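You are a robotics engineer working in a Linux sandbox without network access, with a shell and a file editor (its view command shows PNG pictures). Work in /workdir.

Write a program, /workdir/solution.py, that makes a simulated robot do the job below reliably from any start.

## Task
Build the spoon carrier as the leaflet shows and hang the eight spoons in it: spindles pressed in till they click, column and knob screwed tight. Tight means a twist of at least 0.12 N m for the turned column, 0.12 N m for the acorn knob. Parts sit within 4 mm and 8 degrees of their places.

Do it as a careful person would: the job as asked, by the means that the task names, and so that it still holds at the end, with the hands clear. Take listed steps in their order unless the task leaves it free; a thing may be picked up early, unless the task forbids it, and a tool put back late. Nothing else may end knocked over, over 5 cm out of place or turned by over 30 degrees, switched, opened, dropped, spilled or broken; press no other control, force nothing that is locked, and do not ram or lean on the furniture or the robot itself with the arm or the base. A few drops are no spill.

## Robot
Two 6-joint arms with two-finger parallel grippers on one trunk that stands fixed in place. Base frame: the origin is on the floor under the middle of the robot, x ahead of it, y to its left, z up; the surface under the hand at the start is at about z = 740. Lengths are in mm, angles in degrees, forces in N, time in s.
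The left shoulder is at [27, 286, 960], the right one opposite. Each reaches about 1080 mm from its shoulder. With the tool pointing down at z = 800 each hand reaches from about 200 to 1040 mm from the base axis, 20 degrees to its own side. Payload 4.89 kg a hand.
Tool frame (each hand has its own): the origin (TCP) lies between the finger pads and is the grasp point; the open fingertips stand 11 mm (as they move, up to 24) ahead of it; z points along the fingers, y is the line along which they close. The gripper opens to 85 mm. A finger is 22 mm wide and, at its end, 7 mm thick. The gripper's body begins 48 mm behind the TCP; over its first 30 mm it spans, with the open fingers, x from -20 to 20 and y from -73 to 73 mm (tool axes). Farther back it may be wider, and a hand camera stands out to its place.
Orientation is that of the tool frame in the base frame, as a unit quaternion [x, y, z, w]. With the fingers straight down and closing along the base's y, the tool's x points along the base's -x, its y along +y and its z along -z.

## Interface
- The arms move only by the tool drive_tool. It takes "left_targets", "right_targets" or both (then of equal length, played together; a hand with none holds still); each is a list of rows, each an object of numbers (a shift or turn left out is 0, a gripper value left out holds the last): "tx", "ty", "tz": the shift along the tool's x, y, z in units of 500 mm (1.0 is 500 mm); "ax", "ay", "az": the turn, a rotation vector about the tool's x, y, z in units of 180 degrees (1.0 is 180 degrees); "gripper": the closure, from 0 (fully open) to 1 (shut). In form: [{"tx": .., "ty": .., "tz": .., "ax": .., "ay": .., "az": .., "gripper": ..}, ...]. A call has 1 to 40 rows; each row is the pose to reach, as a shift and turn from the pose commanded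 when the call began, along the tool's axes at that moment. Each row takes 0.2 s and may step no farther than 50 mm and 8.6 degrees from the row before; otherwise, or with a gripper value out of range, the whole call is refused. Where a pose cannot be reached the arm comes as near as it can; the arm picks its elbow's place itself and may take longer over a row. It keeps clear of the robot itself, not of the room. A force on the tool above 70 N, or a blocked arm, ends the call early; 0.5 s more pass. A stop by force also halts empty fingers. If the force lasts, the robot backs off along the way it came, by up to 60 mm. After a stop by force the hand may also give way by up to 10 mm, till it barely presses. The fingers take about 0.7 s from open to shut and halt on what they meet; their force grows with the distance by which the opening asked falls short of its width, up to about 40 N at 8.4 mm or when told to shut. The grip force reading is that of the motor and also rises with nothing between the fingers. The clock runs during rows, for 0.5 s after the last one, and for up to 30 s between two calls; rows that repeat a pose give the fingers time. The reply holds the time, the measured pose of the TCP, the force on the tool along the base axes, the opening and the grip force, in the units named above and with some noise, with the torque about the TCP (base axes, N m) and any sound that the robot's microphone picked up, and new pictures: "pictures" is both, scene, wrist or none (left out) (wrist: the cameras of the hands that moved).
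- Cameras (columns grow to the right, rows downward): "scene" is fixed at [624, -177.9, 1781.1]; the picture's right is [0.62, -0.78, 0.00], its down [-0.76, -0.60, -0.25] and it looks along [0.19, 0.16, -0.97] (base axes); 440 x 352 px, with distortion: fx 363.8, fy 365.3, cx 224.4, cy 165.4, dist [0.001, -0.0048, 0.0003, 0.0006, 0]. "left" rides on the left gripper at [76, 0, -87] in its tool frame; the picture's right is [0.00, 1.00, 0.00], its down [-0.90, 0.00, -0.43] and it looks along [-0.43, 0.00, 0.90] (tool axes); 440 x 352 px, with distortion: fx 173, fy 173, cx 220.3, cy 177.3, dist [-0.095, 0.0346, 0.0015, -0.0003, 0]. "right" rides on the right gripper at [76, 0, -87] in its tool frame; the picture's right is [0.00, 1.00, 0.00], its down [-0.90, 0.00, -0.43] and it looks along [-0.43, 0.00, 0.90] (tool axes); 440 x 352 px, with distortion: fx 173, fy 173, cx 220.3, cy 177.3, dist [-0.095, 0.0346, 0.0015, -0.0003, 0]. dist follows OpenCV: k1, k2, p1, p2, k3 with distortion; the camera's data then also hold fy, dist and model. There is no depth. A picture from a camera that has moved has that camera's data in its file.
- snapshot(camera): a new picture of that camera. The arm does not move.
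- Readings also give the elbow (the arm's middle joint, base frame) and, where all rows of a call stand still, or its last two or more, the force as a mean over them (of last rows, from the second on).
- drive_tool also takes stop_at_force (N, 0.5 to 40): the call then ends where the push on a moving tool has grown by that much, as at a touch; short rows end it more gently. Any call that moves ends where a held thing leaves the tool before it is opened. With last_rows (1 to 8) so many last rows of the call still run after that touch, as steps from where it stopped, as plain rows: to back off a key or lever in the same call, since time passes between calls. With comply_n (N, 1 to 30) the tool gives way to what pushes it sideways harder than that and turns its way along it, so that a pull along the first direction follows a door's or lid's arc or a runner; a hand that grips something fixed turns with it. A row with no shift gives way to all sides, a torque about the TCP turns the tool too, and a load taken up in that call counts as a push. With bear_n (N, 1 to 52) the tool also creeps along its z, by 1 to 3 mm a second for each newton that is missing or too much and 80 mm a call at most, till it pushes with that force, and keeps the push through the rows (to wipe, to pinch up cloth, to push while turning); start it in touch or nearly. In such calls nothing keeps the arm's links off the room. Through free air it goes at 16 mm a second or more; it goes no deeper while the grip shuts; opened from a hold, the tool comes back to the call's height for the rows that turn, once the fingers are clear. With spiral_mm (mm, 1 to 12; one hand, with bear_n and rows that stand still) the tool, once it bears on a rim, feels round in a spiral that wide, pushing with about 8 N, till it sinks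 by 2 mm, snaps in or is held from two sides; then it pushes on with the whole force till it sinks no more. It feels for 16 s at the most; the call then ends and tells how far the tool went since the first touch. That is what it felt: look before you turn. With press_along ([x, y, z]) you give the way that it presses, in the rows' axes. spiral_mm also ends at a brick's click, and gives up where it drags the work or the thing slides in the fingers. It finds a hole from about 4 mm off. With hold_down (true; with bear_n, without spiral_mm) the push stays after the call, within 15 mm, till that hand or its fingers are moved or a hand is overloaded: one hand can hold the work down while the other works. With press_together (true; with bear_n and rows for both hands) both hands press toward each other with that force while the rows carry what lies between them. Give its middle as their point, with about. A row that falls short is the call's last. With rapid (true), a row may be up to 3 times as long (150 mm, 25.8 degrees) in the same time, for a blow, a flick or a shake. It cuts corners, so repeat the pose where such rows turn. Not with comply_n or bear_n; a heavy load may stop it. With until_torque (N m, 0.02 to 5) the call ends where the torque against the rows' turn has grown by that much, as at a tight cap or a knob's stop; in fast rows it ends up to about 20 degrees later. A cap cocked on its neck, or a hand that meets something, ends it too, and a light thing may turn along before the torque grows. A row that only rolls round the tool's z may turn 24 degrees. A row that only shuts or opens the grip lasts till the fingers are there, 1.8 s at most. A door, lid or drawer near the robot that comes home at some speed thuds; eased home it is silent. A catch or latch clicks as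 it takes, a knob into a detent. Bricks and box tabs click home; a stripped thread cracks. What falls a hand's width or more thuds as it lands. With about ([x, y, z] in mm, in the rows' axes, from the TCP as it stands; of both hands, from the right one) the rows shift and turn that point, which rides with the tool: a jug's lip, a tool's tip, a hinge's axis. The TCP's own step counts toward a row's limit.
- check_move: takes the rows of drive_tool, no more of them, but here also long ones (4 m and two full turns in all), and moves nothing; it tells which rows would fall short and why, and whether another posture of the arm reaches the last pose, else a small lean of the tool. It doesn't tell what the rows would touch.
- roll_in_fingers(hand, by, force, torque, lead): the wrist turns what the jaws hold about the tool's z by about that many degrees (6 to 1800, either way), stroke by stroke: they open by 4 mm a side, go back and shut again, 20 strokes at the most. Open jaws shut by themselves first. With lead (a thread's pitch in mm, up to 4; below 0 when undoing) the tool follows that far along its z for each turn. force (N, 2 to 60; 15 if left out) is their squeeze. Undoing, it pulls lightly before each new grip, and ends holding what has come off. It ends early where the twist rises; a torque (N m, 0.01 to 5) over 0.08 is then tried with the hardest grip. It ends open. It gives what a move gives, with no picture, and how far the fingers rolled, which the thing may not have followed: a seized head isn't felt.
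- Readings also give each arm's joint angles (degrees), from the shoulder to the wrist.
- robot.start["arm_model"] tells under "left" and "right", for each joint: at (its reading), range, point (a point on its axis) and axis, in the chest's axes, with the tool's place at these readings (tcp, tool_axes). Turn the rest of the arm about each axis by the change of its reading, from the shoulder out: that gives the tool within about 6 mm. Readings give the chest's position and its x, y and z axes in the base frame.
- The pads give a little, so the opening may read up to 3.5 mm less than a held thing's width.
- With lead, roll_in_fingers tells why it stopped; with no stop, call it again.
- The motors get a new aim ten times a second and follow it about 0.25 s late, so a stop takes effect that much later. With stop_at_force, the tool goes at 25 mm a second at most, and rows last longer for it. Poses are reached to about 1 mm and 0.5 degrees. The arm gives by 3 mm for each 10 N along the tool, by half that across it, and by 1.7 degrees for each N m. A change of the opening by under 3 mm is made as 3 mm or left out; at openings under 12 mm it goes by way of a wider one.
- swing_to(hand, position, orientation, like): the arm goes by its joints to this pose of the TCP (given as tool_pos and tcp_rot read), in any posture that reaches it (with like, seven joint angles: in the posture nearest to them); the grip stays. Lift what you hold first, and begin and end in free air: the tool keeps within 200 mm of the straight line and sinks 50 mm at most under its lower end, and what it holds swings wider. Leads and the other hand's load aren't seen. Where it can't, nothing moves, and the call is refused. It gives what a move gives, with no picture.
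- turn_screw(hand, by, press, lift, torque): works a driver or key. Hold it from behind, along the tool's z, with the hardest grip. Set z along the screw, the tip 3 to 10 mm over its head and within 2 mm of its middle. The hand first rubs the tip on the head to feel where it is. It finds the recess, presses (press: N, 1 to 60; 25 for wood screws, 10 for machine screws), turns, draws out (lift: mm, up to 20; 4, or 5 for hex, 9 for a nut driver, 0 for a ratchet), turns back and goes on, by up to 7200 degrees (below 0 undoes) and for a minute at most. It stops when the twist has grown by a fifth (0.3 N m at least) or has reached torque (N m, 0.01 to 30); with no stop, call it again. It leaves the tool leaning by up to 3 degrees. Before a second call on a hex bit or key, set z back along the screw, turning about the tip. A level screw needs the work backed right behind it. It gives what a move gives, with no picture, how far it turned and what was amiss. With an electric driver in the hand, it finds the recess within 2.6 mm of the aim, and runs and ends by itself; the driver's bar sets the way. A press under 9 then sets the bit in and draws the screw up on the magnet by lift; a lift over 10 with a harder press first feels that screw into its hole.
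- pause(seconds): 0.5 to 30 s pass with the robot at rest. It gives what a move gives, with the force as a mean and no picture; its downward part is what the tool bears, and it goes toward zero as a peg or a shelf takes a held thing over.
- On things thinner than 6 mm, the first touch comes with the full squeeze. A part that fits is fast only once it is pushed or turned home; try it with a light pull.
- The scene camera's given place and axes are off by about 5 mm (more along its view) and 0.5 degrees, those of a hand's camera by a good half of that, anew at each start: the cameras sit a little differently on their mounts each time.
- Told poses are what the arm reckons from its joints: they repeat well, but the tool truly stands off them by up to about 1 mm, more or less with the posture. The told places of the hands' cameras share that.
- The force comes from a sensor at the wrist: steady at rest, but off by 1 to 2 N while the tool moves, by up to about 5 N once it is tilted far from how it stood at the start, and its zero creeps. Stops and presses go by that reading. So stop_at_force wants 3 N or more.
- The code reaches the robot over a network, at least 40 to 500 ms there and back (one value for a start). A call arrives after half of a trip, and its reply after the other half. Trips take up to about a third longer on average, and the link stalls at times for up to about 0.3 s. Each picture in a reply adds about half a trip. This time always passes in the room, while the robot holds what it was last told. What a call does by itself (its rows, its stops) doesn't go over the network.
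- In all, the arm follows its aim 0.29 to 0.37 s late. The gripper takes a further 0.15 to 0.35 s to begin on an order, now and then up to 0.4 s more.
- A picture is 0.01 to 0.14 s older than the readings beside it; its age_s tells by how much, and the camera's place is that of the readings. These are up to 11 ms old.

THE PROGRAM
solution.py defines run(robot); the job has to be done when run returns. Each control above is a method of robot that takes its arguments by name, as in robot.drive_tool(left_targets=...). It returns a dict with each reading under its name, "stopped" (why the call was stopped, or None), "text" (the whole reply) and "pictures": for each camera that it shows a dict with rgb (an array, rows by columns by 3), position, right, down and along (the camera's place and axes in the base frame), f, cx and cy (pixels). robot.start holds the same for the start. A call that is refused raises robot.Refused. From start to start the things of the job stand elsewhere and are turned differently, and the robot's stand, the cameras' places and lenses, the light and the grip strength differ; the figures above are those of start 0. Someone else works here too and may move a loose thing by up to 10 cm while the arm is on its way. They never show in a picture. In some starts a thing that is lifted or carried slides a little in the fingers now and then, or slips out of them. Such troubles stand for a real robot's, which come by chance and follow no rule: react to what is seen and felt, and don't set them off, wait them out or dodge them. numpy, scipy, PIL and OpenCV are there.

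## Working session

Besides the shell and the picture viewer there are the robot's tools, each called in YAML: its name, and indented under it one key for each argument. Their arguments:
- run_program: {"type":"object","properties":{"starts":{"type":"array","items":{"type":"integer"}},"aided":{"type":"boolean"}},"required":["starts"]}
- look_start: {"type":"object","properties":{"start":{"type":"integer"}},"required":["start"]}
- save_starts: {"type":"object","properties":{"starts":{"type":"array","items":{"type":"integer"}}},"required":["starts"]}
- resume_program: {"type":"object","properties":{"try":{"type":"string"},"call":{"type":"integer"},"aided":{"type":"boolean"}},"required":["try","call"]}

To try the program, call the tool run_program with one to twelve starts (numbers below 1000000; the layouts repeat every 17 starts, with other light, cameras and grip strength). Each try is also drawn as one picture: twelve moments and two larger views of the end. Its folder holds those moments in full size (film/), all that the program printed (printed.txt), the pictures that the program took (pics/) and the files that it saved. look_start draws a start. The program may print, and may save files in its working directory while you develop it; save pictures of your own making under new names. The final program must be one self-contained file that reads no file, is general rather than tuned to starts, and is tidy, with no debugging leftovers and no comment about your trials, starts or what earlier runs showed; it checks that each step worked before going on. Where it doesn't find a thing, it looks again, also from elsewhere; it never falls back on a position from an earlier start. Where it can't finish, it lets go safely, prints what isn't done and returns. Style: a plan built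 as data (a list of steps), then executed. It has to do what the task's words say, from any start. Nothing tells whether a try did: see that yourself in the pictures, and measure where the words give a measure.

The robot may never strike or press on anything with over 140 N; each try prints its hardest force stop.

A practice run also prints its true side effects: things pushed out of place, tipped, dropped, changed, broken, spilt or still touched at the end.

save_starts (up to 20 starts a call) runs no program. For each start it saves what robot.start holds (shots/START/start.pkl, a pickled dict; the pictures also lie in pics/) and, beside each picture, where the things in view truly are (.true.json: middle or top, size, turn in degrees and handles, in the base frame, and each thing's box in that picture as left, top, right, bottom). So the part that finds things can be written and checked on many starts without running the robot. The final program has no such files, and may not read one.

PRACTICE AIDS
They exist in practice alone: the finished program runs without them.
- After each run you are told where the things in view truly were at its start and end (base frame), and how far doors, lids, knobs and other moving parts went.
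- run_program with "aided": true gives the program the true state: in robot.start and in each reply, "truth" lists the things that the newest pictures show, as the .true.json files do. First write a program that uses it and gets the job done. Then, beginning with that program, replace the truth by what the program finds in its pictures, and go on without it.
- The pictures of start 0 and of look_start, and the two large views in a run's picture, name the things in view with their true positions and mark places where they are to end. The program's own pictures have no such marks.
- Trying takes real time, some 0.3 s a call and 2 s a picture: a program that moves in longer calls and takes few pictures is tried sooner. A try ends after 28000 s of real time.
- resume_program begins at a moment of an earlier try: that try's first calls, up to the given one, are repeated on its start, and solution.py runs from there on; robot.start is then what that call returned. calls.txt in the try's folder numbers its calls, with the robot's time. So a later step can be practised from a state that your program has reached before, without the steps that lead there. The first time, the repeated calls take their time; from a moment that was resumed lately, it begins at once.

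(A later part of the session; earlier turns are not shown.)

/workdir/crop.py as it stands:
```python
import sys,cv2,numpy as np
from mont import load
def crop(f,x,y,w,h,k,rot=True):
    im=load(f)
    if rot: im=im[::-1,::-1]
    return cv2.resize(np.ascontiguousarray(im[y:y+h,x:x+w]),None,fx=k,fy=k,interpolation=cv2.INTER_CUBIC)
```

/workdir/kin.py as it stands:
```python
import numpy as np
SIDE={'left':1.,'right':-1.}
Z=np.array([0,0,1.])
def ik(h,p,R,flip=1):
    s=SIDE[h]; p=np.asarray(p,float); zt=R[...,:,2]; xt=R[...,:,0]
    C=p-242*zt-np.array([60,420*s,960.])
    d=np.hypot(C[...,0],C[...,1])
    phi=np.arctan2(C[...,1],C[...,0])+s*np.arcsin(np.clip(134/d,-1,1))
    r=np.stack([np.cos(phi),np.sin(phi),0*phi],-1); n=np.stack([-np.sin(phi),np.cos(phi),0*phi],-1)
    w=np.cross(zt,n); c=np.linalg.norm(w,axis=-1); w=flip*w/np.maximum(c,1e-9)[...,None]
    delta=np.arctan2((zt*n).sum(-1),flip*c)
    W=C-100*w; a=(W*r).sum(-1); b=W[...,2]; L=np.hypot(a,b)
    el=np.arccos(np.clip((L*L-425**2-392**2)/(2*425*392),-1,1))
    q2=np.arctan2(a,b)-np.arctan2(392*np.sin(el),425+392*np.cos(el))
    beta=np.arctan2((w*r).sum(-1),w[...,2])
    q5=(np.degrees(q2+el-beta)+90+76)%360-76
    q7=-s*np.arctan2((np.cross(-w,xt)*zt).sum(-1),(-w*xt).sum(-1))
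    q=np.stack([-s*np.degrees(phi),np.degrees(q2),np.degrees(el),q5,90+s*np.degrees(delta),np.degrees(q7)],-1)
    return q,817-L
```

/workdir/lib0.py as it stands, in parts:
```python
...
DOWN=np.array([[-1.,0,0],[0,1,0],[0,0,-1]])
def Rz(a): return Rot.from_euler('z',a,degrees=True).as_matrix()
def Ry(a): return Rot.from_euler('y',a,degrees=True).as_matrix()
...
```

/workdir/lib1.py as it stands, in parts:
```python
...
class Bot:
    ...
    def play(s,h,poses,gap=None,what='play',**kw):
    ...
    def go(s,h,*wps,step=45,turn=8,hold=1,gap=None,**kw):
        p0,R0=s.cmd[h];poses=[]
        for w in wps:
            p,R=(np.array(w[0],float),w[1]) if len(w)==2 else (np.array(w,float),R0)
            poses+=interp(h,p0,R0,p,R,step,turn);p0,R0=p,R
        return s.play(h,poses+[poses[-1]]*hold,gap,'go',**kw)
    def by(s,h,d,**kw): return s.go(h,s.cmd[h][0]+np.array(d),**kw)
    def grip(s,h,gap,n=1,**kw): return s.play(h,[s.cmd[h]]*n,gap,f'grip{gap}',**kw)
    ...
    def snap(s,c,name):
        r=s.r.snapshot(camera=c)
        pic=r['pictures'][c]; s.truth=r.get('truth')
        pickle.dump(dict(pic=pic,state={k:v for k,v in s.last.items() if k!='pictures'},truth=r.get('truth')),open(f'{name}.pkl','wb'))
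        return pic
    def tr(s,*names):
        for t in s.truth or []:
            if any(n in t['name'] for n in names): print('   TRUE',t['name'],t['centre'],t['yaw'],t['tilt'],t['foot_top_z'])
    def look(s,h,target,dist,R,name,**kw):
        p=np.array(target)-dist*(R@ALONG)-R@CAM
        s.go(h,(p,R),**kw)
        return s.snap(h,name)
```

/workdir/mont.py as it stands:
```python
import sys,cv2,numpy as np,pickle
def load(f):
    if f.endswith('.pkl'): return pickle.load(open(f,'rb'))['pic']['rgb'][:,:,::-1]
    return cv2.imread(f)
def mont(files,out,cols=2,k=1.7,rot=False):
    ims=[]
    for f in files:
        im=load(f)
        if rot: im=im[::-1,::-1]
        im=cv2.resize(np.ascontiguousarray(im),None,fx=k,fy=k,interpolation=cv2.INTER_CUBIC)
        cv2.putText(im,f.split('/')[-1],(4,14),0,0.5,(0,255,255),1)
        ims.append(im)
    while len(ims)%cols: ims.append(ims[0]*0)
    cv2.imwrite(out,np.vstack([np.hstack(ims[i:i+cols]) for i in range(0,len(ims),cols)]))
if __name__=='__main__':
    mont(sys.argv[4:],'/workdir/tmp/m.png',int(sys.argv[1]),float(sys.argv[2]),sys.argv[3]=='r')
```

```bash
cd /workdir; python3 - <<'E'
from crop import *
r='runs/012_start4/'
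ims=[crop('runs/011_start4/w3.pkl',120,60,200,190,2.5),crop('runs/011_start4/w5.pkl',120,60,200,190,2.5)]+[crop(r+f'v{i}.pkl',120,60,200,190,2.5) for i in (0,2,3,5)]
cv2.imwrite('tmp/m.png',np.vstack([np.hstack(ims[:3]),np.hstack(ims[3:])]))
E
grep -n "" runs/012_start4/calls.txt | tail -24 | cut -d: -f2 | tr '\n' ';'
```

```text
86 238.6 s snapshot;87 240.0 s drive_tool;88 241.6 s drive_tool;89 245.1 s drive_tool;90 245.2 s snapshot;91 248.4 s drive_tool;92 250.1 s drive_tool;93 251.4 s drive_tool;94 253.8 s drive_tool;95 256.3 s drive_tool;96 256.4 s snapshot;97 257.8 s drive_tool;98 257.9 s snapshot;99 260.0 s drive_tool;100 260.1 s snapshot;101 262.5 s drive_tool;102 264.9 s drive_tool;103 267.2 s drive_tool;104 269.6 s drive_tool;105 271.9 s drive_tool;106 272.1 s snapshot;107 273.9 s drive_tool;108 275.2 s drive_tool;109 275.3 s snapshot;
```

View /workdir/tmp/m.png

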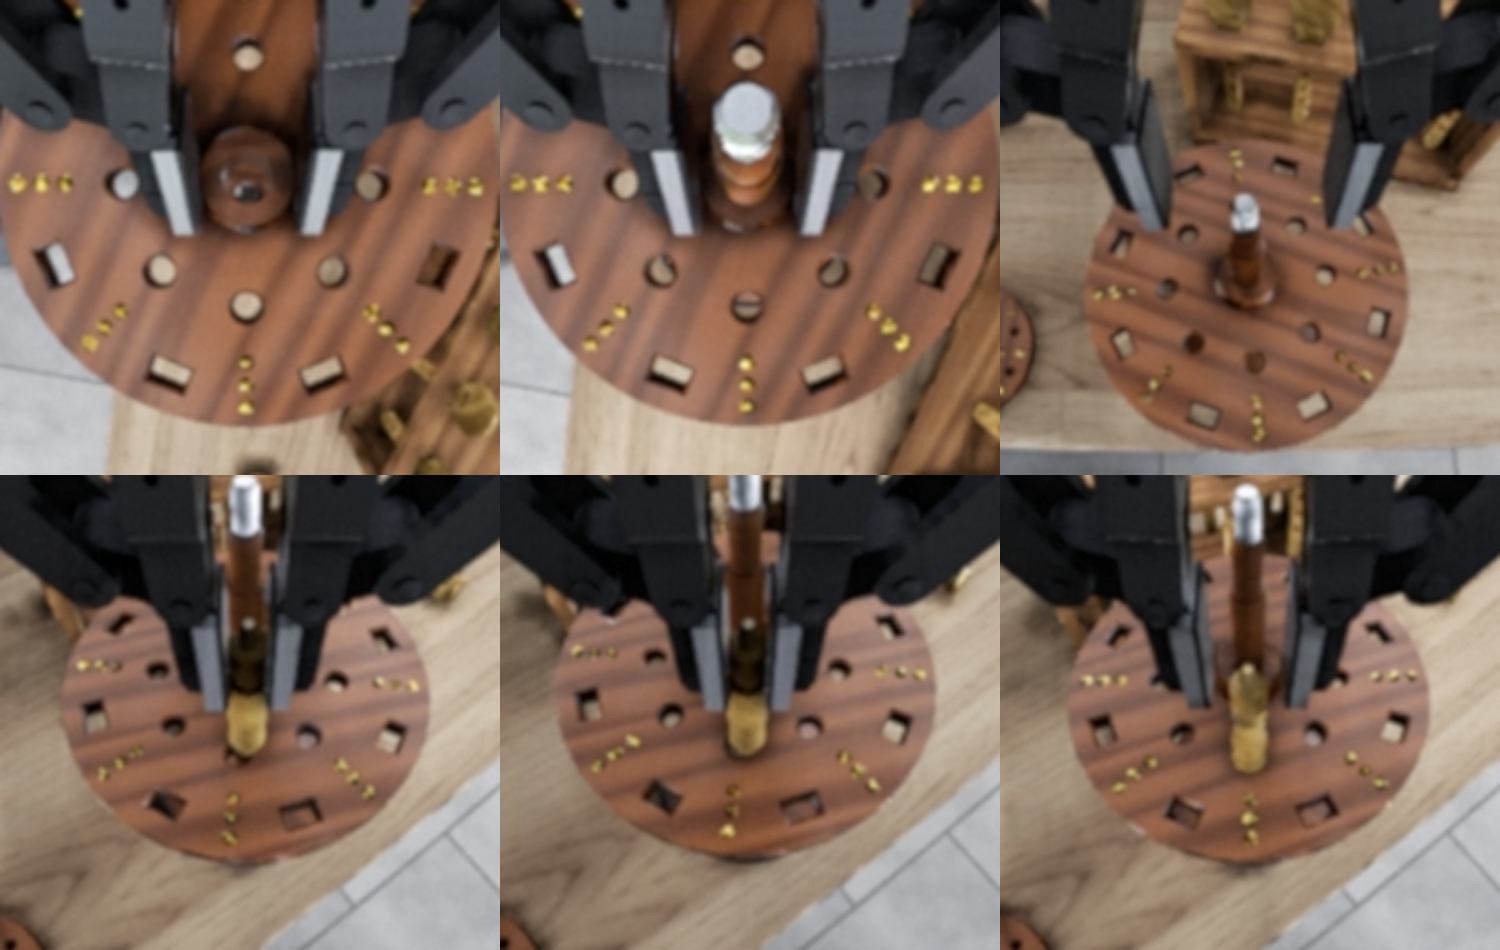

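```bash
cd /workdir; cat > solution.py <<'E'
import sys,os
sys.path.insert(0,'/workdir')
from lib1 import *
def run(robot):
    b=Bot(robot)
    L,R='left','right'
    F=np.array([696.3,-7.3,0.])
    b.cmd[L]=(b.cmd[L][0]+[0,0.5,0],b.cmd[L][1])
    b.by(L,[0,0,70]); b.snap(L,'v0'); b.tr('slot','foot','spind')
    G=Rz(-7)@DOWN
    b.go(L,[800,200,1010],([914,313,870],G),gap=16); b.go(L,[914,313,833.5],step=15)
    b.grip(L,0);b.snap(L,'v0'); b.by(L,[0,0,190],step=30)
    a=189.5; H=F+42*Rz(a)[:,0]; G=Rz(a-180)@DOWN
    b.go(L,(H+1024*Z,G)); b.snap(L,'v1'); b.tr('spind')
    b.go(L,H+955*Z); b.snap(L,'v2')
    for i in range(14):
        r=b.by(L,[0,0,-1.5],hold=2)
        if r['left_wrist_force'][2]>40: break
    b.snap(L,'v4'); b.tr('slot','foot','spind')
    b.by(L,[0,0,8])
    b.grip(L,16); b.by(L,[0,0,60]); b.snap(L,'v5');b.tr('slot','foot','spind')
E
```

```text
(no output)
```

resume_program:
  try: "runs/012_start4"
  call: 109
  aided: true

```text
start 4: the program ran to its end; ended at 313 s after 30 calls; force stops 0; side effects: none; picture: runs/013_start4/film.png
truly, at the start (base frame, mm): round foot middle [697.0, -8.0, 766.0], turned -163.0 degrees; slotted wheel middle [724.0, 386.0, 751.0], turned -108.0 degrees; small wheel middle [674.0, 215.0, 751.0], turned -1.0 degrees; boxwood spoon middle [881.0, 4.0, 829.0], turned -102.0 degrees; boxwood spoon middle [869.0, -51.0, 829.0], turned -102.0 degrees; boxwood spoon middle [857.0, -106.0, 829.0], turned -102.0 degrees; boxwood spoon middle [845.0, -160.0, 829.0], turned -102.0 degrees; boxwood spoon middle [936.0, -8.0, 829.0], turned -102.0 degrees; boxwood spoon middle [924.0, -63.0, 829.0], turned -102.0 degrees; boxwood spoon middle [912.0, -118.0, 829.0], turned -102.0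 degrees; boxwood spoon middle [899.0, -172.0, 829.0], turned -102.0 degrees; turned column middle [775.0, 176.0, 755.0], turned 37.0 degrees; acorn knob middle [748.0, -257.0, 753.0], turned 16.0 degrees; turned spindle middle [919.0, 351.0, 781.0], turned -97.0 degrees; turned spindle middle [914.0, 313.0, 781.0], turned -97.0 degrees; turned spindle middle [909.0, 276.0, 781.0], turned -97.0 degrees
truly, at the end (base frame, mm): round foot middle [696.0, -7.0, 766.0], turned -180.0 degrees; slotted wheel middle [697.0, -7.0, 865.0], turned -102.0 degrees; small wheel middle [674.0, 215.0, 751.0], turned -1.0 degrees; boxwood spoon middle [881.0, 4.0, 829.0], turned -102.0 degrees; boxwood spoon middle [869.0, -51.0, 829.0], turned -102.0 degrees; boxwood spoon middle [857.0, -106.0, 829.0], turned -102.0 degrees; boxwood spoon middle [845.0, -160.0, 829.0], turned -102.0 degrees; boxwood spoon middle [936.0, -8.0, 829.0], turned -102.0 degrees; boxwood spoon middle [924.0, -63.0, 829.0], turned -102.0 degrees; boxwood spoon middle [912.0, -118.0, 829.0], turned -102.0 degrees; boxwood spoon middle [899.0, -172.0, 829.0], turned -102.0 degrees; turned column middle [696.0, -7.0, 865.0], turned 135.0 degrees; acorn knob middle [748.0, -257.0, 753.0], turned 16.0 degrees; turned spindle middle [919.0, 351.0, 781.0], turned -97.0 degrees; turned spindle middle [656.0, -15.0, 891.0], turned -81.0 degrees; turned spindle middle [663.0, 16.0, 890.0], turned -140.0 degrees
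] F [-0.5, 0.0, 0.0] T [0.0, -0.07, 0.02] gap 6.1 32.4   
 292.8 l go [654.8 -14.9 952.2] err [-0.1 -0.7  0.2] F [-0.3, 0.1, 0.2] T [-0.01, -0.05, 0.02] gap 6.1 32.2   
 294.1 l go [654.7 -15.  950.1] err [-0.2 -0.8 -0.4] F [-0.3, 0.0, 0.1] T [-0.01, -0.05, 0.0] gap 6.1 32.2   
 295.5 l go [654.7 -14.9 949.2] err [-0.2 -0.7  0.2] F [-0.7, -0.1, -0.2] T [0.01, -0.11, 0.01] gap 6.1 31.8   
 296.8 l go [654.7 -14.9 947.4] err [-0.2 -0.7 -0.1] F [-0.4, 0.1, 0.8] T [-0.03, -0.14, 0.02] gap 6.1 32.0   
 298.1 l go [654.8 -14.9 945.9] err [-0.1 -0.7 -0.1] F [-0.2, 0.1, 0.8] T [-0.01, -0.11, 0.01] gap 6.1 32.1   
 299.5 l go [654.8 -14.7 944.3] err [-0.1 -0.5 -0.2] F [0.3, 0.0, 0.0] T [0.0, -0.02, 0.02] gap 6.1 31.9   
 300.8 l go [654.9 -15.  943.3] err [ 0.  -0.8  0.3] F [0.0, 0.3, -0.2] T [-0.06, -0.01, 0.02] gap 6.1 31.9   
 302.2 l go [654.8 -14.9 941.4] err [-0.1 -0.7 -0.1] F [0.2, -0.1, 0.7] T [0.0, 0.04, 0.02] gap 6.1 32.4   
 303.5 l go [654.6 -14.9 940.8] err [-0.3 -0.7  0.8] F [-0.5, 0.0, 2.3] T [-0.01, -0.03, 0.02] gap 6.1 31.5   
 304.9 l go [654.5 -15.  940.6] err [-0.4 -0.8  2.1] F [-0.2, -0.1, 3.9] T [0.0, 0.01, 0.03] gap 6.1 31.6   
 306.2 l go [654.5 -15.1 940.4] err [-0.4 -0.9  3.4] F [-0.9, 0.2, 6.1] T [-0.02, -0.03, 0.02] gap 6.1 32.3   
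 307.5 l go [654.5 -15.3 939.9] err [-0.4 -1.1  4.4] F [-1.2, 0.2, 10.1] T [0.02, 0.06, 0.02] gap 6.1 31.7   
 308.9 l go [654.6 -15.5 939.9] err [-0.3 -1.3  5.9] F [-1.4, 0.6, 11.9] T [-0.01, 0.06, 0.02] gap 6.1 32.1   
   TRUE round foot [696.0, -7.0, 766.0] -180.0 0 [740.0, 792.0]
   TRUE slotted wheel [696.0, -8.0, 866.0] -102.0 4 [848.0, 885.0]
   TRUE turned spindle [919.0, 351.0, 781.0] -97.0 0 [747.0, 816.0]
   TRUE turned spindle [655.0, -15.0, 889.0] -80.0 2 [854.0, 924.0]
   TRUE turned spindle [661.0, 16.0, 889.0] -140.0 4 [854.0, 924.0]
 310.1 l go [654.8 -14.8 941.9] err [-0.1 -0.6 -0.1] F [0.2, 0.2, 0.8] T [-0.03, -0.03, 0.01] gap 6.1 32.3   
 311.5 l grip16 [654.8 -14.7 941.9] err [-0.1 -0.5 -0.1] F [0.0, 0.1, 0.6] T [-0.02, -0.01, 0.01] gap 15.8 0.0   
 312.8 l go [ 654.7  -14.7 1002.1] err [-0.2 -0.5  0.1] F [-0.7, 0.2, -0.2] T [-0.04, -0.12, 0.0] gap 15.8 0.1   
   TRUE round foot [696.0, -7.0, 766.0] -180.0 0 [740.0, 792.0]
   TRUE slotted wheel [697.0, -7.0, 865.0] -102.0 0 [854.0, 876.0]
   TRUE turned spindle [919.0, 351.0, 781.0] -97.0 0 [747.0, 816.0]
   TRUE turned spindle [656.0, -15.0, 891.0] -81.0 0 [857.0, 926.0]
   TRUE turned spindle [663.0, 16.0, 890.0] -140.0 0 [855.0, 924.0]
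```

```bash
cd /workdir; cat > solution.py <<'E'
import sys,os
sys.path.insert(0,'/workdir')
from lib1 import *
def run(robot):
    b=Bot(robot)
    L,R='left','right'
    F=np.array([696.5,-7.3,0.])
    b.cmd[L]=(b.cmd[L][0]+[0.2,0.5,0],b.cmd[L][1])
    def press():
        for f in (16,22,28,34,40):
            r=b.play(L,[b.cmd[L]]*6,what=f'bear{f}',bear_n=f)
            if 'snap' in str(r.get('heard')): break
    b.by(L,[0,0,-58]); b.grip(L,0); press(); b.grip(L,16); b.by(L,[0,0,70])
    u=Rz(-97.3)[:,0];v=Rz(-97.3)[:,1]
    for k,(i,j) in enumerate([(-1,0),(2,0),(-1,1),(0,1),(1,1),(2,1)]):
        S=np.array([914,313.3,0])+38*i*u+42*j*v
        G=Rz(-7)@Ry(-12*j)@DOWN; off=-24.5*G[:,2]
        b.go(L,([800,200,1010],G),(S+850*Z+off,G),gap=16); b.snap(L,f'p{k}'); b.go(L,S+(809+2.5*j)*Z+off,step=15)
        b.grip(L,0); b.by(L,[0,0,60],step=30)
        a=190+45*(k+1); H=F+42*Rz(a)[:,0]; G=Rz(a-180 if k in(0,1,5) else a)@Ry(-12*j)@DOWN; off=-24.5*G[:,2]
        b.go(L,[800,200,1020],(H+990*Z+off,G),H+(931+2.5*j)*Z+off); b.snap(L,f'q{k}'); b.tr('slot')
        b.go(L,H+905*Z+off,step=3,stop_at_force=5)
        press(); b.grip(L,16); b.by(L,[0,0,80])
    b.look(L,F+865*Z+[0,0,0],240,Rz(0)@Ry(10)@DOWN,'v0'); b.tr('slot','foot','spind')
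E
```

```text
(no output)
```

resume_program:
  try: "runs/013_start4"
  call: 139
  aided: true

```text
start 4: the program ran to its end; ended at 490 s after 98 calls; force stops 0; side effects: none; picture: runs/014_start4/film.png
truly, at the start (base frame, mm): round foot middle [697.0, -8.0, 766.0], turned -163.0 degrees; slotted wheel middle [724.0, 386.0, 751.0], turned -108.0 degrees; small wheel middle [674.0, 215.0, 751.0], turned -1.0 degrees; boxwood spoon middle [881.0, 4.0, 829.0], turned -102.0 degrees; boxwood spoon middle [869.0, -51.0, 829.0], turned -102.0 degrees; boxwood spoon middle [857.0, -106.0, 829.0], turned -102.0 degrees; boxwood spoon middle [845.0, -160.0, 829.0], turned -102.0 degrees; boxwood spoon middle [936.0, -8.0, 829.0], turned -102.0 degrees; boxwood spoon middle [924.0, -63.0, 829.0], turned -102.0 degrees; boxwood spoon middle [912.0, -118.0, 829.0], turned -102.0 degrees; boxwood spoon middle [899.0, -172.0, 829.0], turned -102.0 degrees; turned column middle [775.0, 176.0, 755.0], turned 37.0 degrees; acorn knob middle [748.0, -257.0, 753.0], turned 16.0 degrees; turned spindle middle [919.0, 351.0, 781.0], turned -97.0 degrees; turned spindle middle [914.0, 313.0, 781.0], turned -97.0 degrees; turned spindle middle [909.0, 276.0, 781.0], turned -97.0 degrees
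truly, at the end (base frame, mm): round foot middle [696.0, -8.0, 766.0], turned -180.0 degrees; slotted wheel middle [697.0, -8.0, 865.0], turned -89.0 degrees; small wheel middle [674.0, 215.0, 751.0], turned -1.0 degrees; boxwood spoon middle [881.0, 4.0, 829.0], turned -102.0 degrees; boxwood spoon middle [869.0, -51.0, 829.0], turned -102.0 degrees; boxwood spoon middle [857.0, -106.0, 829.0], turned -102.0 degrees; boxwood spoon middle [845.0, -160.0, 829.0], turned -102.0 degrees; boxwood spoon middle [936.0, -8.0, 829.0], turned -102.0 degrees; boxwood spoon middle [924.0, -63.0, 829.0], turned -102.0 degrees; boxwood spoon middle [912.0, -118.0, 829.0], turned -102.0 degrees; boxwood spoon middle [899.0, -172.0, 829.0], turned -102.0 degrees; turned column middle [696.0, -8.0, 865.0], turned 135.0 degrees; acorn knob middle [748.0, -257.0, 753.0], turned 16.0 degrees; turned spindle middle [634.0, -218.0, 746.0], turned -80.0 degrees; turned spindle middle [659.0, -24.0, 890.0], turned -66.0 degrees; turned spindle middle [658.0, 7.0, 890.0], turned -128.0 degrees
  1.7   2.4 -18.4] F [-1.3, 2.9, 23.8] T [0.14, -0.06, 0.03] gap 13.0 33.8   
 455.7 l bear40 [725.4  33.  888.2] err [  3.    4.4 -19.9] F [-0.6, 3.6, 26.5] T [0.01, -0.1, 0.04] gap 13.3 33.4   
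 457.5 l grip16 [725.6  33.1 888.3] err [0.2 0.1 0.1] F [-1.5, -0.7, 3.4] T [-0.04, -0.04, 0.01] gap 15.5 0.0   {'heard': 'thud'}
 458.8 l go [724.2  32.9 953.9] err [ -1.2  -0.1 -14.3] F [0.0, 0.2, -0.3] T [-0.02, -0.01, -0.01] gap 15.5 0.0   
 462.4 l go [938.8 233.7 858. ] err [ -2.1   0.5 -16. ] F [-0.3, 0.5, -0.1] T [-0.11, -0.04, 0.0] gap 15.5 0.0   
 464.1 l go [938.7 233.4 819.8] err [ -2.2   0.2 -15.7] F [-0.4, 0.3, 0.4] T [-0.06, -0.03, 0.02] gap 15.5 0.0   
 465.4 l grip0 [938.7 233.5 819.9] err [ -2.2   0.3 -15.6] F [-0.3, 0.3, 0.4] T [-0.04, -0.04, 0.03] gap 12.2 34.1   
 466.7 l go [939.  233.7 879.5] err [ -1.9   0.5 -16. ] F [-0.6, 0.3, -0.4] T [-0.07, -0.08, -0.01] gap 12.2 34.2   
 471.1 l go [686.8  39.5 943.7] err [ -1.5   0.4 -13.8] F [0.2, 0.3, -0.3] T [-0.07, 0.02, -0.01] gap 12.2 33.9   
   TRUE slotted wheel [696.0, -8.0, 865.0] -91.0 0 [854.0, 876.0]
 472.9 l go [687.3  39.4 935.4] err [-1.   0.3  6.4] F [0.4, -0.1, 1.3] T [-0.07, -0.02, 0.01] gap 12.2 33.9 stopped in row 6 (left hand): TOUCH  
 474.9 l bear16 [687.9  37.5 935.2] err [ 0.6 -1.9 -0.2] F [-0.1, 1.7, 15.5] T [-0.19, 0.01, 0.01] gap 12.2 33.5   
 476.8 l bear22 [688.1  36.1 930.2] err [ 0.2 -1.4 -5. ] F [-1.0, -0.6, 17.9] T [-0.16, -0.11, 0.02] gap 12.2 34.0   
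 478.8 l bear28 [688.2  32.6 921.5] err [ 0.1 -3.5 -8.7] F [-1.6, -1.4, 23.7] T [-0.27, 0.13, -0.01] gap 12.2 34.4   
 480.7 l bear34 [688.9  29.3 908.2] err [  0.7  -3.3 -13.3] F [-1.8, -2.9, 25.3] T [-0.24, -0.02, 0.02] gap 13.0 33.9   
 482.6 l bear40 [688.7  27.9 891.5] err [ -0.2  -1.4 -16.7] F [-5.5, 4.7, 28.1] T [-0.3, 0.31, -0.21] gap 13.3 33.7   
 485.2 l grip16 [688.6  28.1 892. ] err [-0.1  0.2  0.5] F [-0.1, 0.5, 0.1] T [-0.08, -0.01, 0.01] gap 15.5 0.0   
 486.6 l go [688.8  25.7 957.2] err [  0.1  -2.2 -14.3] F [-0.8, 0.3, -0.3] T [-0.07, -0.12, 0.0] gap 15.5 0.1   
 489.7 l go [692.6  -9.9 982. ] err [  0.4  -2.6 -15.5] F [0.1, -0.2, 0.3] T [0.03, -0.01, 0.0] gap 15.5 0.0   
   TRUE round foot [696.0, -8.0, 766.0] -180.0 0 [740.0, 792.0]
   TRUE slotted wheel [697.0, -8.0, 865.0] -89.0 0 [854.0, 876.0]
   TRUE turned spindle [634.0, -218.0, 746.0] -80.0 91 [738.0, 754.0]
   TRUE turned spindle [659.0, -24.0, 890.0] -66.0 0 [855.0, 924.0]
   TRUE turned spindle [658.0, 7.0, 890.0] -128.0 0 [855.0, 924.0]
```

```bash
cd /workdir; head -42 runs/014_start4/printed.txt | sed 's/ T \[[^]]*\]//' | cut -c1-150
```

```text
 314.3 l go [654.9 -14.9 943.8] err [ 0.1 -0.6 -0.4] F [0.0, 0.3, 0.6] gap 15.8 0.0   
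 315.6 l grip0 [654.9 -14.9 943.9] err [ 0.1 -0.6 -0.3] F [-0.3, 0.1, 0.1] gap 6.1 31.5   
 317.6 l bear16 [655.2 -15.6 942. ] err [ 0.4 -1.3 -2.2] F [-0.8, 0.0, 15.5] gap 6.1 32.4   
 319.5 l bear22 [653.1 -15.7 938.7] err [-2.1 -0.1 -3.3] F [-7.6, -0.8, 21.1] gap 6.1 32.0   {'heard': 'snap'}
 321.7 l grip16 [653.2 -15.6 939.2] err [0.1 0.1 0.5] F [-0.6, -0.4, 0.1] gap 15.8 0.1   
 323.1 l go [654.7 -15.1 997.8] err [  1.6   0.6 -10.9] F [0.0, -0.3, 0.0] gap 15.8 0.1   
 326.4 l go [920.4 351.7 863.5] err [  1.6   0.7 -11. ] F [-0.1, -0.4, 0.1] gap 15.8 0.1   
 328.2 l go [920.8 351.6 823. ] err [  2.    0.6 -10.5] F [-0.7, 0.1, 0.6] gap 15.8 0.1   
 329.7 l grip0 [920.8 351.7 822.7] err [  2.    0.7 -10.8] F [-0.5, 0.4, 0.6] gap 11.9 33.7   
 331.0 l go [920.8 351.9 882.7] err [  2.    0.9 -10.8] F [0.4, 0.1, -0.5] gap 11.9 34.0   
 335.2 l go [673.2 -40.3 945.3] err [  0.8   1.4 -10.2] F [-2.8, 2.0, 2.0] gap 12.2 33.8   
   TRUE slotted wheel [702.0, -12.0, 868.0] -102.0 3 [851.0, 885.0]
 336.8 l go [672.4 -41.  937.5] err [-0.   0.7  8. ] F [-3.4, 1.5, 2.7] gap 12.2 33.4 stopped in row 5 (left hand): TOUCH  
 338.8 l bear16 [673.8 -40.7 913.4] err [  1.4   0.3 -24.1] F [-0.1, -0.7, 0.2] gap 11.9 33.5   
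 340.7 l bear22 [673.1 -41.9 902. ] err [ -0.7  -1.2 -11.4] F [-6.9, 0.1, 20.9] gap 11.9 33.7   
 342.7 l bear28 [672.9 -42.  901.7] err [-0.2 -0.1 -0.3] F [-9.5, -0.6, 27.2] gap 11.9 33.5   
 344.6 l bear34 [672.7 -42.1 901.4] err [-0.2 -0.1 -0.3] F [-10.6, -0.3, 32.9] gap 11.9 34.2   
 346.6 l bear40 [672.5 -42.1 901.2] err [-0.2  0.  -0.2] F [-11.6, 0.7, 38.5] gap 11.9 33.9   
 348.8 l grip16 [672.5 -42.7 902.1] err [ 0.  -0.6  0.9] F [-1.0, 0.2, 0.2] gap 15.8 0.1   
 350.1 l go [674.6 -38.4 960.5] err [  2.1   3.7 -20.7] F [-0.4, -0.2, -0.1] gap 15.8 0.2   
 353.5 l go [908.4 236.8 845.7] err [  4.1  -1.1 -28.8] F [-0.1, 0.0, 0.1] gap 15.8 0.1   
 355.2 l go [907.8 235.5 805.4] err [  3.5  -2.4 -28.1] F [-0.4, 0.4, 0.4] gap 15.8 0.1   
 356.5 l grip0 [907.8 235.5 805.4] err [  3.5  -2.4 -28.1] F [-0.5, 0.3, 0.6] gap 13.0 33.6   
 357.9 l go [908.4 236.8 865.2] err [  4.1  -1.1 -28.3] F [0.3, 0.2, -0.5] gap 13.0 34.0   
 362.8 l go [705.2 -46.5 934.9] err [  1.4   2.2 -20.6] F [-0.7, 0.1, 0.2] gap 13.0 33.9   
   TRUE slotted wheel [697.0, -8.0, 865.0] -102.0 0 [854.0, 876.0]
 364.2 l go [705.4 -46.3 933.9] err [1.6 2.4 4.4] F [-0.3, -0.2, 0.7] gap 13.0 34.0 stopped in row 3 (left hand): TOUCH  
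 366.1 l bear16 [705.7 -46.4 931.3] err [ 0.3 -0.1 -2.6] F [-1.4, 1.9, 16.1] gap 13.0 33.2   
 368.1 l bear22 [706.2 -47.  927.9] err [ 0.5 -0.6 -3.4] F [-2.1, 0.8, 19.1] gap 13.0 33.7   
 370.0 l bear28 [706.1 -46.5 917.7] err [ -0.1   0.5 -10.2] F [-2.4, 3.8, 19.8] gap 13.0 33.0   
 372.0 l bear34 [705.5 -46.2 892.4] err [ -0.6   0.3 -25.3] F [-3.1, 4.3, 9.8] gap 13.3 34.0   
 373.9 l bear40 [705.5 -47.6 886.9] err [ 0.  -1.4 -5.5] F [-5.9, 5.1, 40.3] gap 13.3 33.5   {'heard': 'thud'}
 376.2 l grip16 [706.8 -47.3 887.8] err [1.3 0.3 0.9] F [0.4, -0.5, 2.0] gap 15.8 0.4   
 377.6 l go [705.4 -47.  946.5] err [ -0.1   0.6 -20.4] F [-0.5, 0.1, -0.7] gap 15.8 0.1   
 382.5 l go [954.8 346.2 847.7] err [ -0.6  -0.1 -26.3] F [-1.2, -0.2, 0.8] gap 15.8 0.0   
 384.2 l go [954.7 345.9 809.1] err [ -0.7  -0.4 -26.4] F [-0.1, -0.3, -0.1] gap 15.8 0.0   
 385.5 l grip0 [954.7 345.8 809.1] err [ -0.7  -0.5 -26.4] F [0.2, -0.3, 0.1] gap 12.2 33.8   
 386.9 l go [954.8 346.1 869.4] err [ -0.6  -0.2 -26.1] F [0.2, 0.3, -0.4] gap 12.2 33.5   
 390.6 l go [726.4 -28.1 936.3] err [ -0.3   0.4 -21.2] F [-0.7, 0.3, 0.1] gap 12.2 33.9   
   TRUE slotted wheel [697.0, -7.0, 865.0] -93.0 0 [854.0, 876.0]
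 392.8 l go [726.6 -28.  925.7] err [-0.1  0.5 -3.3] F [0.0, 0.1, 0.8] gap 12.2 33.6 stopped in row 7 (left hand): TOUCH  
 394.7 l bear16 [729.3 -29.8 923.6] err [ 2.7 -1.8 -2.1] F [-0.9, 1.0, 16.3] gap 12.2 33.7   
```

```bash
cd /workdir; ls; ls runs; cat lib0.py; cat kin.py
```

```text
__pycache__
cal1.py
crop.py
kin.py
lib0.py
lib1.py
m2.py
m3.py
m4.py
meas.py
mont.py
pics
runs
shots
solution.py
start0
tmp
002_start15
003_start0
004_start0
005_start0
006_start4
007_start4
008_start4
009_start4
010_start4
011_start4
012_start4
013_start4
014_start4
import numpy as np, cv2, pickle, os, time
from scipy.spatial.transform import Rotation as Rot, Slerp
DOWN=np.array([[-1.,0,0],[0,1,0],[0,0,-1]])
def Rz(a): return Rot.from_euler('z',a,degrees=True).as_matrix()
def Ry(a): return Rot.from_euler('y',a,degrees=True).as_matrix()
def Rx(a): return Rot.from_euler('x',a,degrees=True).as_matrix()
CAM=np.array([76,0,-87.]); ALONG=np.array([-0.43,0,0.903])
class Bot:
    def __init__(s,robot):
        s.r=robot; s.last=robot.start; s.n=0
    def pose(s,h):
        return np.array(s.last[h+'_tool_pos']),Rot.from_quat(s.last[h+'_tcp_rot']).as_matrix()
    def rows(s,h,p,R,step=45,turn=8,grip=None):
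        p0,R0=s.pose(h)
        d=R0.T@(np.array(p)-p0); rv=Rot.from_matrix(R0.T@R).as_rotvec(degrees=True)
        n=int(max(1,np.ceil(np.linalg.norm(d)/step),np.ceil(np.linalg.norm(rv)/turn)))
        out=[]
        for i in range(1,n+1):
            t=d*i/n/500;a=rv*i/n/180
            r=dict(tx=t[0],ty=t[1],tz=t[2],ax=a[0],ay=a[1],az=a[2])
            if grip is not None: r['gripper']=grip
            out.append({k:float(v) for k,v in r.items()})
        return out
    def move(s,h,p,R,step=45,turn=8,grip=None,hold=1,**kw):
        rows=s.rows(h,p,R,step,turn,grip); rows+= [rows[-1]]*hold
        s.last=s.r.drive_tool(**{h+'_targets':rows[:40]},**kw)
        q,Q=s.pose(h)
        print(h,'move',np.round(p,1),'err',np.round(q-p,1),np.round(Rot.from_matrix(Q@R.T).as_rotvec(degrees=True),2),'stopped',s.last['stopped'],s.last[h+'_joint angles'],s.last[h+'_wrist_force'],'t',s.last['clock'])
        return s.last
    def snap(s,c,name):
        r=s.r.snapshot(camera=c)
        pic=r['pictures'][c]
        pickle.dump(dict(pic=pic,state={k:v for k,v in s.last.items() if k!='pictures'},truth=r.get('truth')),open(f'{name}.pkl','wb'))
        return pic
    def look(s,h,target,dist,R,name,**kw):
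        p=np.array(target)-dist*(R@ALONG)-R@CAM
        s.move(h,p,R,**kw)
        return s.snap(h,name)
def KD(pic):
    return np.array([[pic['f'],0,pic['cx']],[0,pic.get('fy',pic['f']),pic['cy']],[0,0,1.]]),np.array(pic.get('dist',np.zeros(5)),float)
def RC(pic): return np.array([pic['right'],pic['down'],pic['along']],float).T
def rays(pic,uv):
    K,D=KD(pic)
    n=cv2.undistortPointsIter(np.array(uv,float).reshape(-1,1,2),K,D,None,None,(3,50,1e-9)).reshape(-1,2)
    d=np.c_[n,np.ones(len(n))]@RC(pic).T
    return d/np.linalg.norm(d,axis=1)[:,None]
def proj(pic,P):
    K,D=KD(pic)
    q=(np.array(P,float).reshape(-1,3)-pic['position'])@RC(pic)
    return cv2.projectPoints(q,np.zeros(3),np.zeros(3),K,D)[0].reshape(-1,2)
def onz(pic,uv,z):
    d=rays(pic,uv); c=np.array(pic['position']); return c+d*((z-c[2])/d[:,2])[:,None]
def tri(pics,uvs):
    A=np.zeros((3,3));b=np.zeros(3)
    for p,uv in zip(pics,uvs):
        d=rays(p,uv)[0];M=np.eye(3)-np.outer(d,d);A+=M;b+=M@p['position']
    return np.linalg.solve(A,b)
def lp(f): return pickle.load(open(f,'rb'))['pic']
import numpy as np
SIDE={'left':1.,'right':-1.}
Z=np.array([0,0,1.])
def ik(h,p,R,flip=1):
    s=SIDE[h]; p=np.asarray(p,float); zt=R[...,:,2]; xt=R[...,:,0]
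    C=p-242*zt-np.array([60,420*s,960.])
    d=np.hypot(C[...,0],C[...,1])
    phi=np.arctan2(C[...,1],C[...,0])+s*np.arcsin(np.clip(134/d,-1,1))
    r=np.stack([np.cos(phi),np.sin(phi),0*phi],-1); n=np.stack([-np.sin(phi),np.cos(phi),0*phi],-1)
    w=np.cross(zt,n); c=np.linalg.norm(w,axis=-1); w=flip*w/np.maximum(c,1e-9)[...,None]
    delta=np.arctan2((zt*n).sum(-1),flip*c)
    W=C-100*w; a=(W*r).sum(-1); b=W[...,2]; L=np.hypot(a,b)
    el=np.arccos(np.clip((L*L-425**2-392**2)/(2*425*392),-1,1))
    q2=np.arctan2(a,b)-np.arctan2(392*np.sin(el),425+392*np.cos(el))
    beta=np.arctan2((w*r).sum(-1),w[...,2])
    q5=(np.degrees(q2+el-beta)+90+76)%360-76
    q7=-s*np.arctan2((np.cross(-w,xt)*zt).sum(-1),(-w*xt).sum(-1))
    q=np.stack([-s*np.degrees(phi),np.degrees(q2),np.degrees(el),q5,90+s*np.degrees(delta),np.degrees(q7)],-1)
    return q,817-L
```

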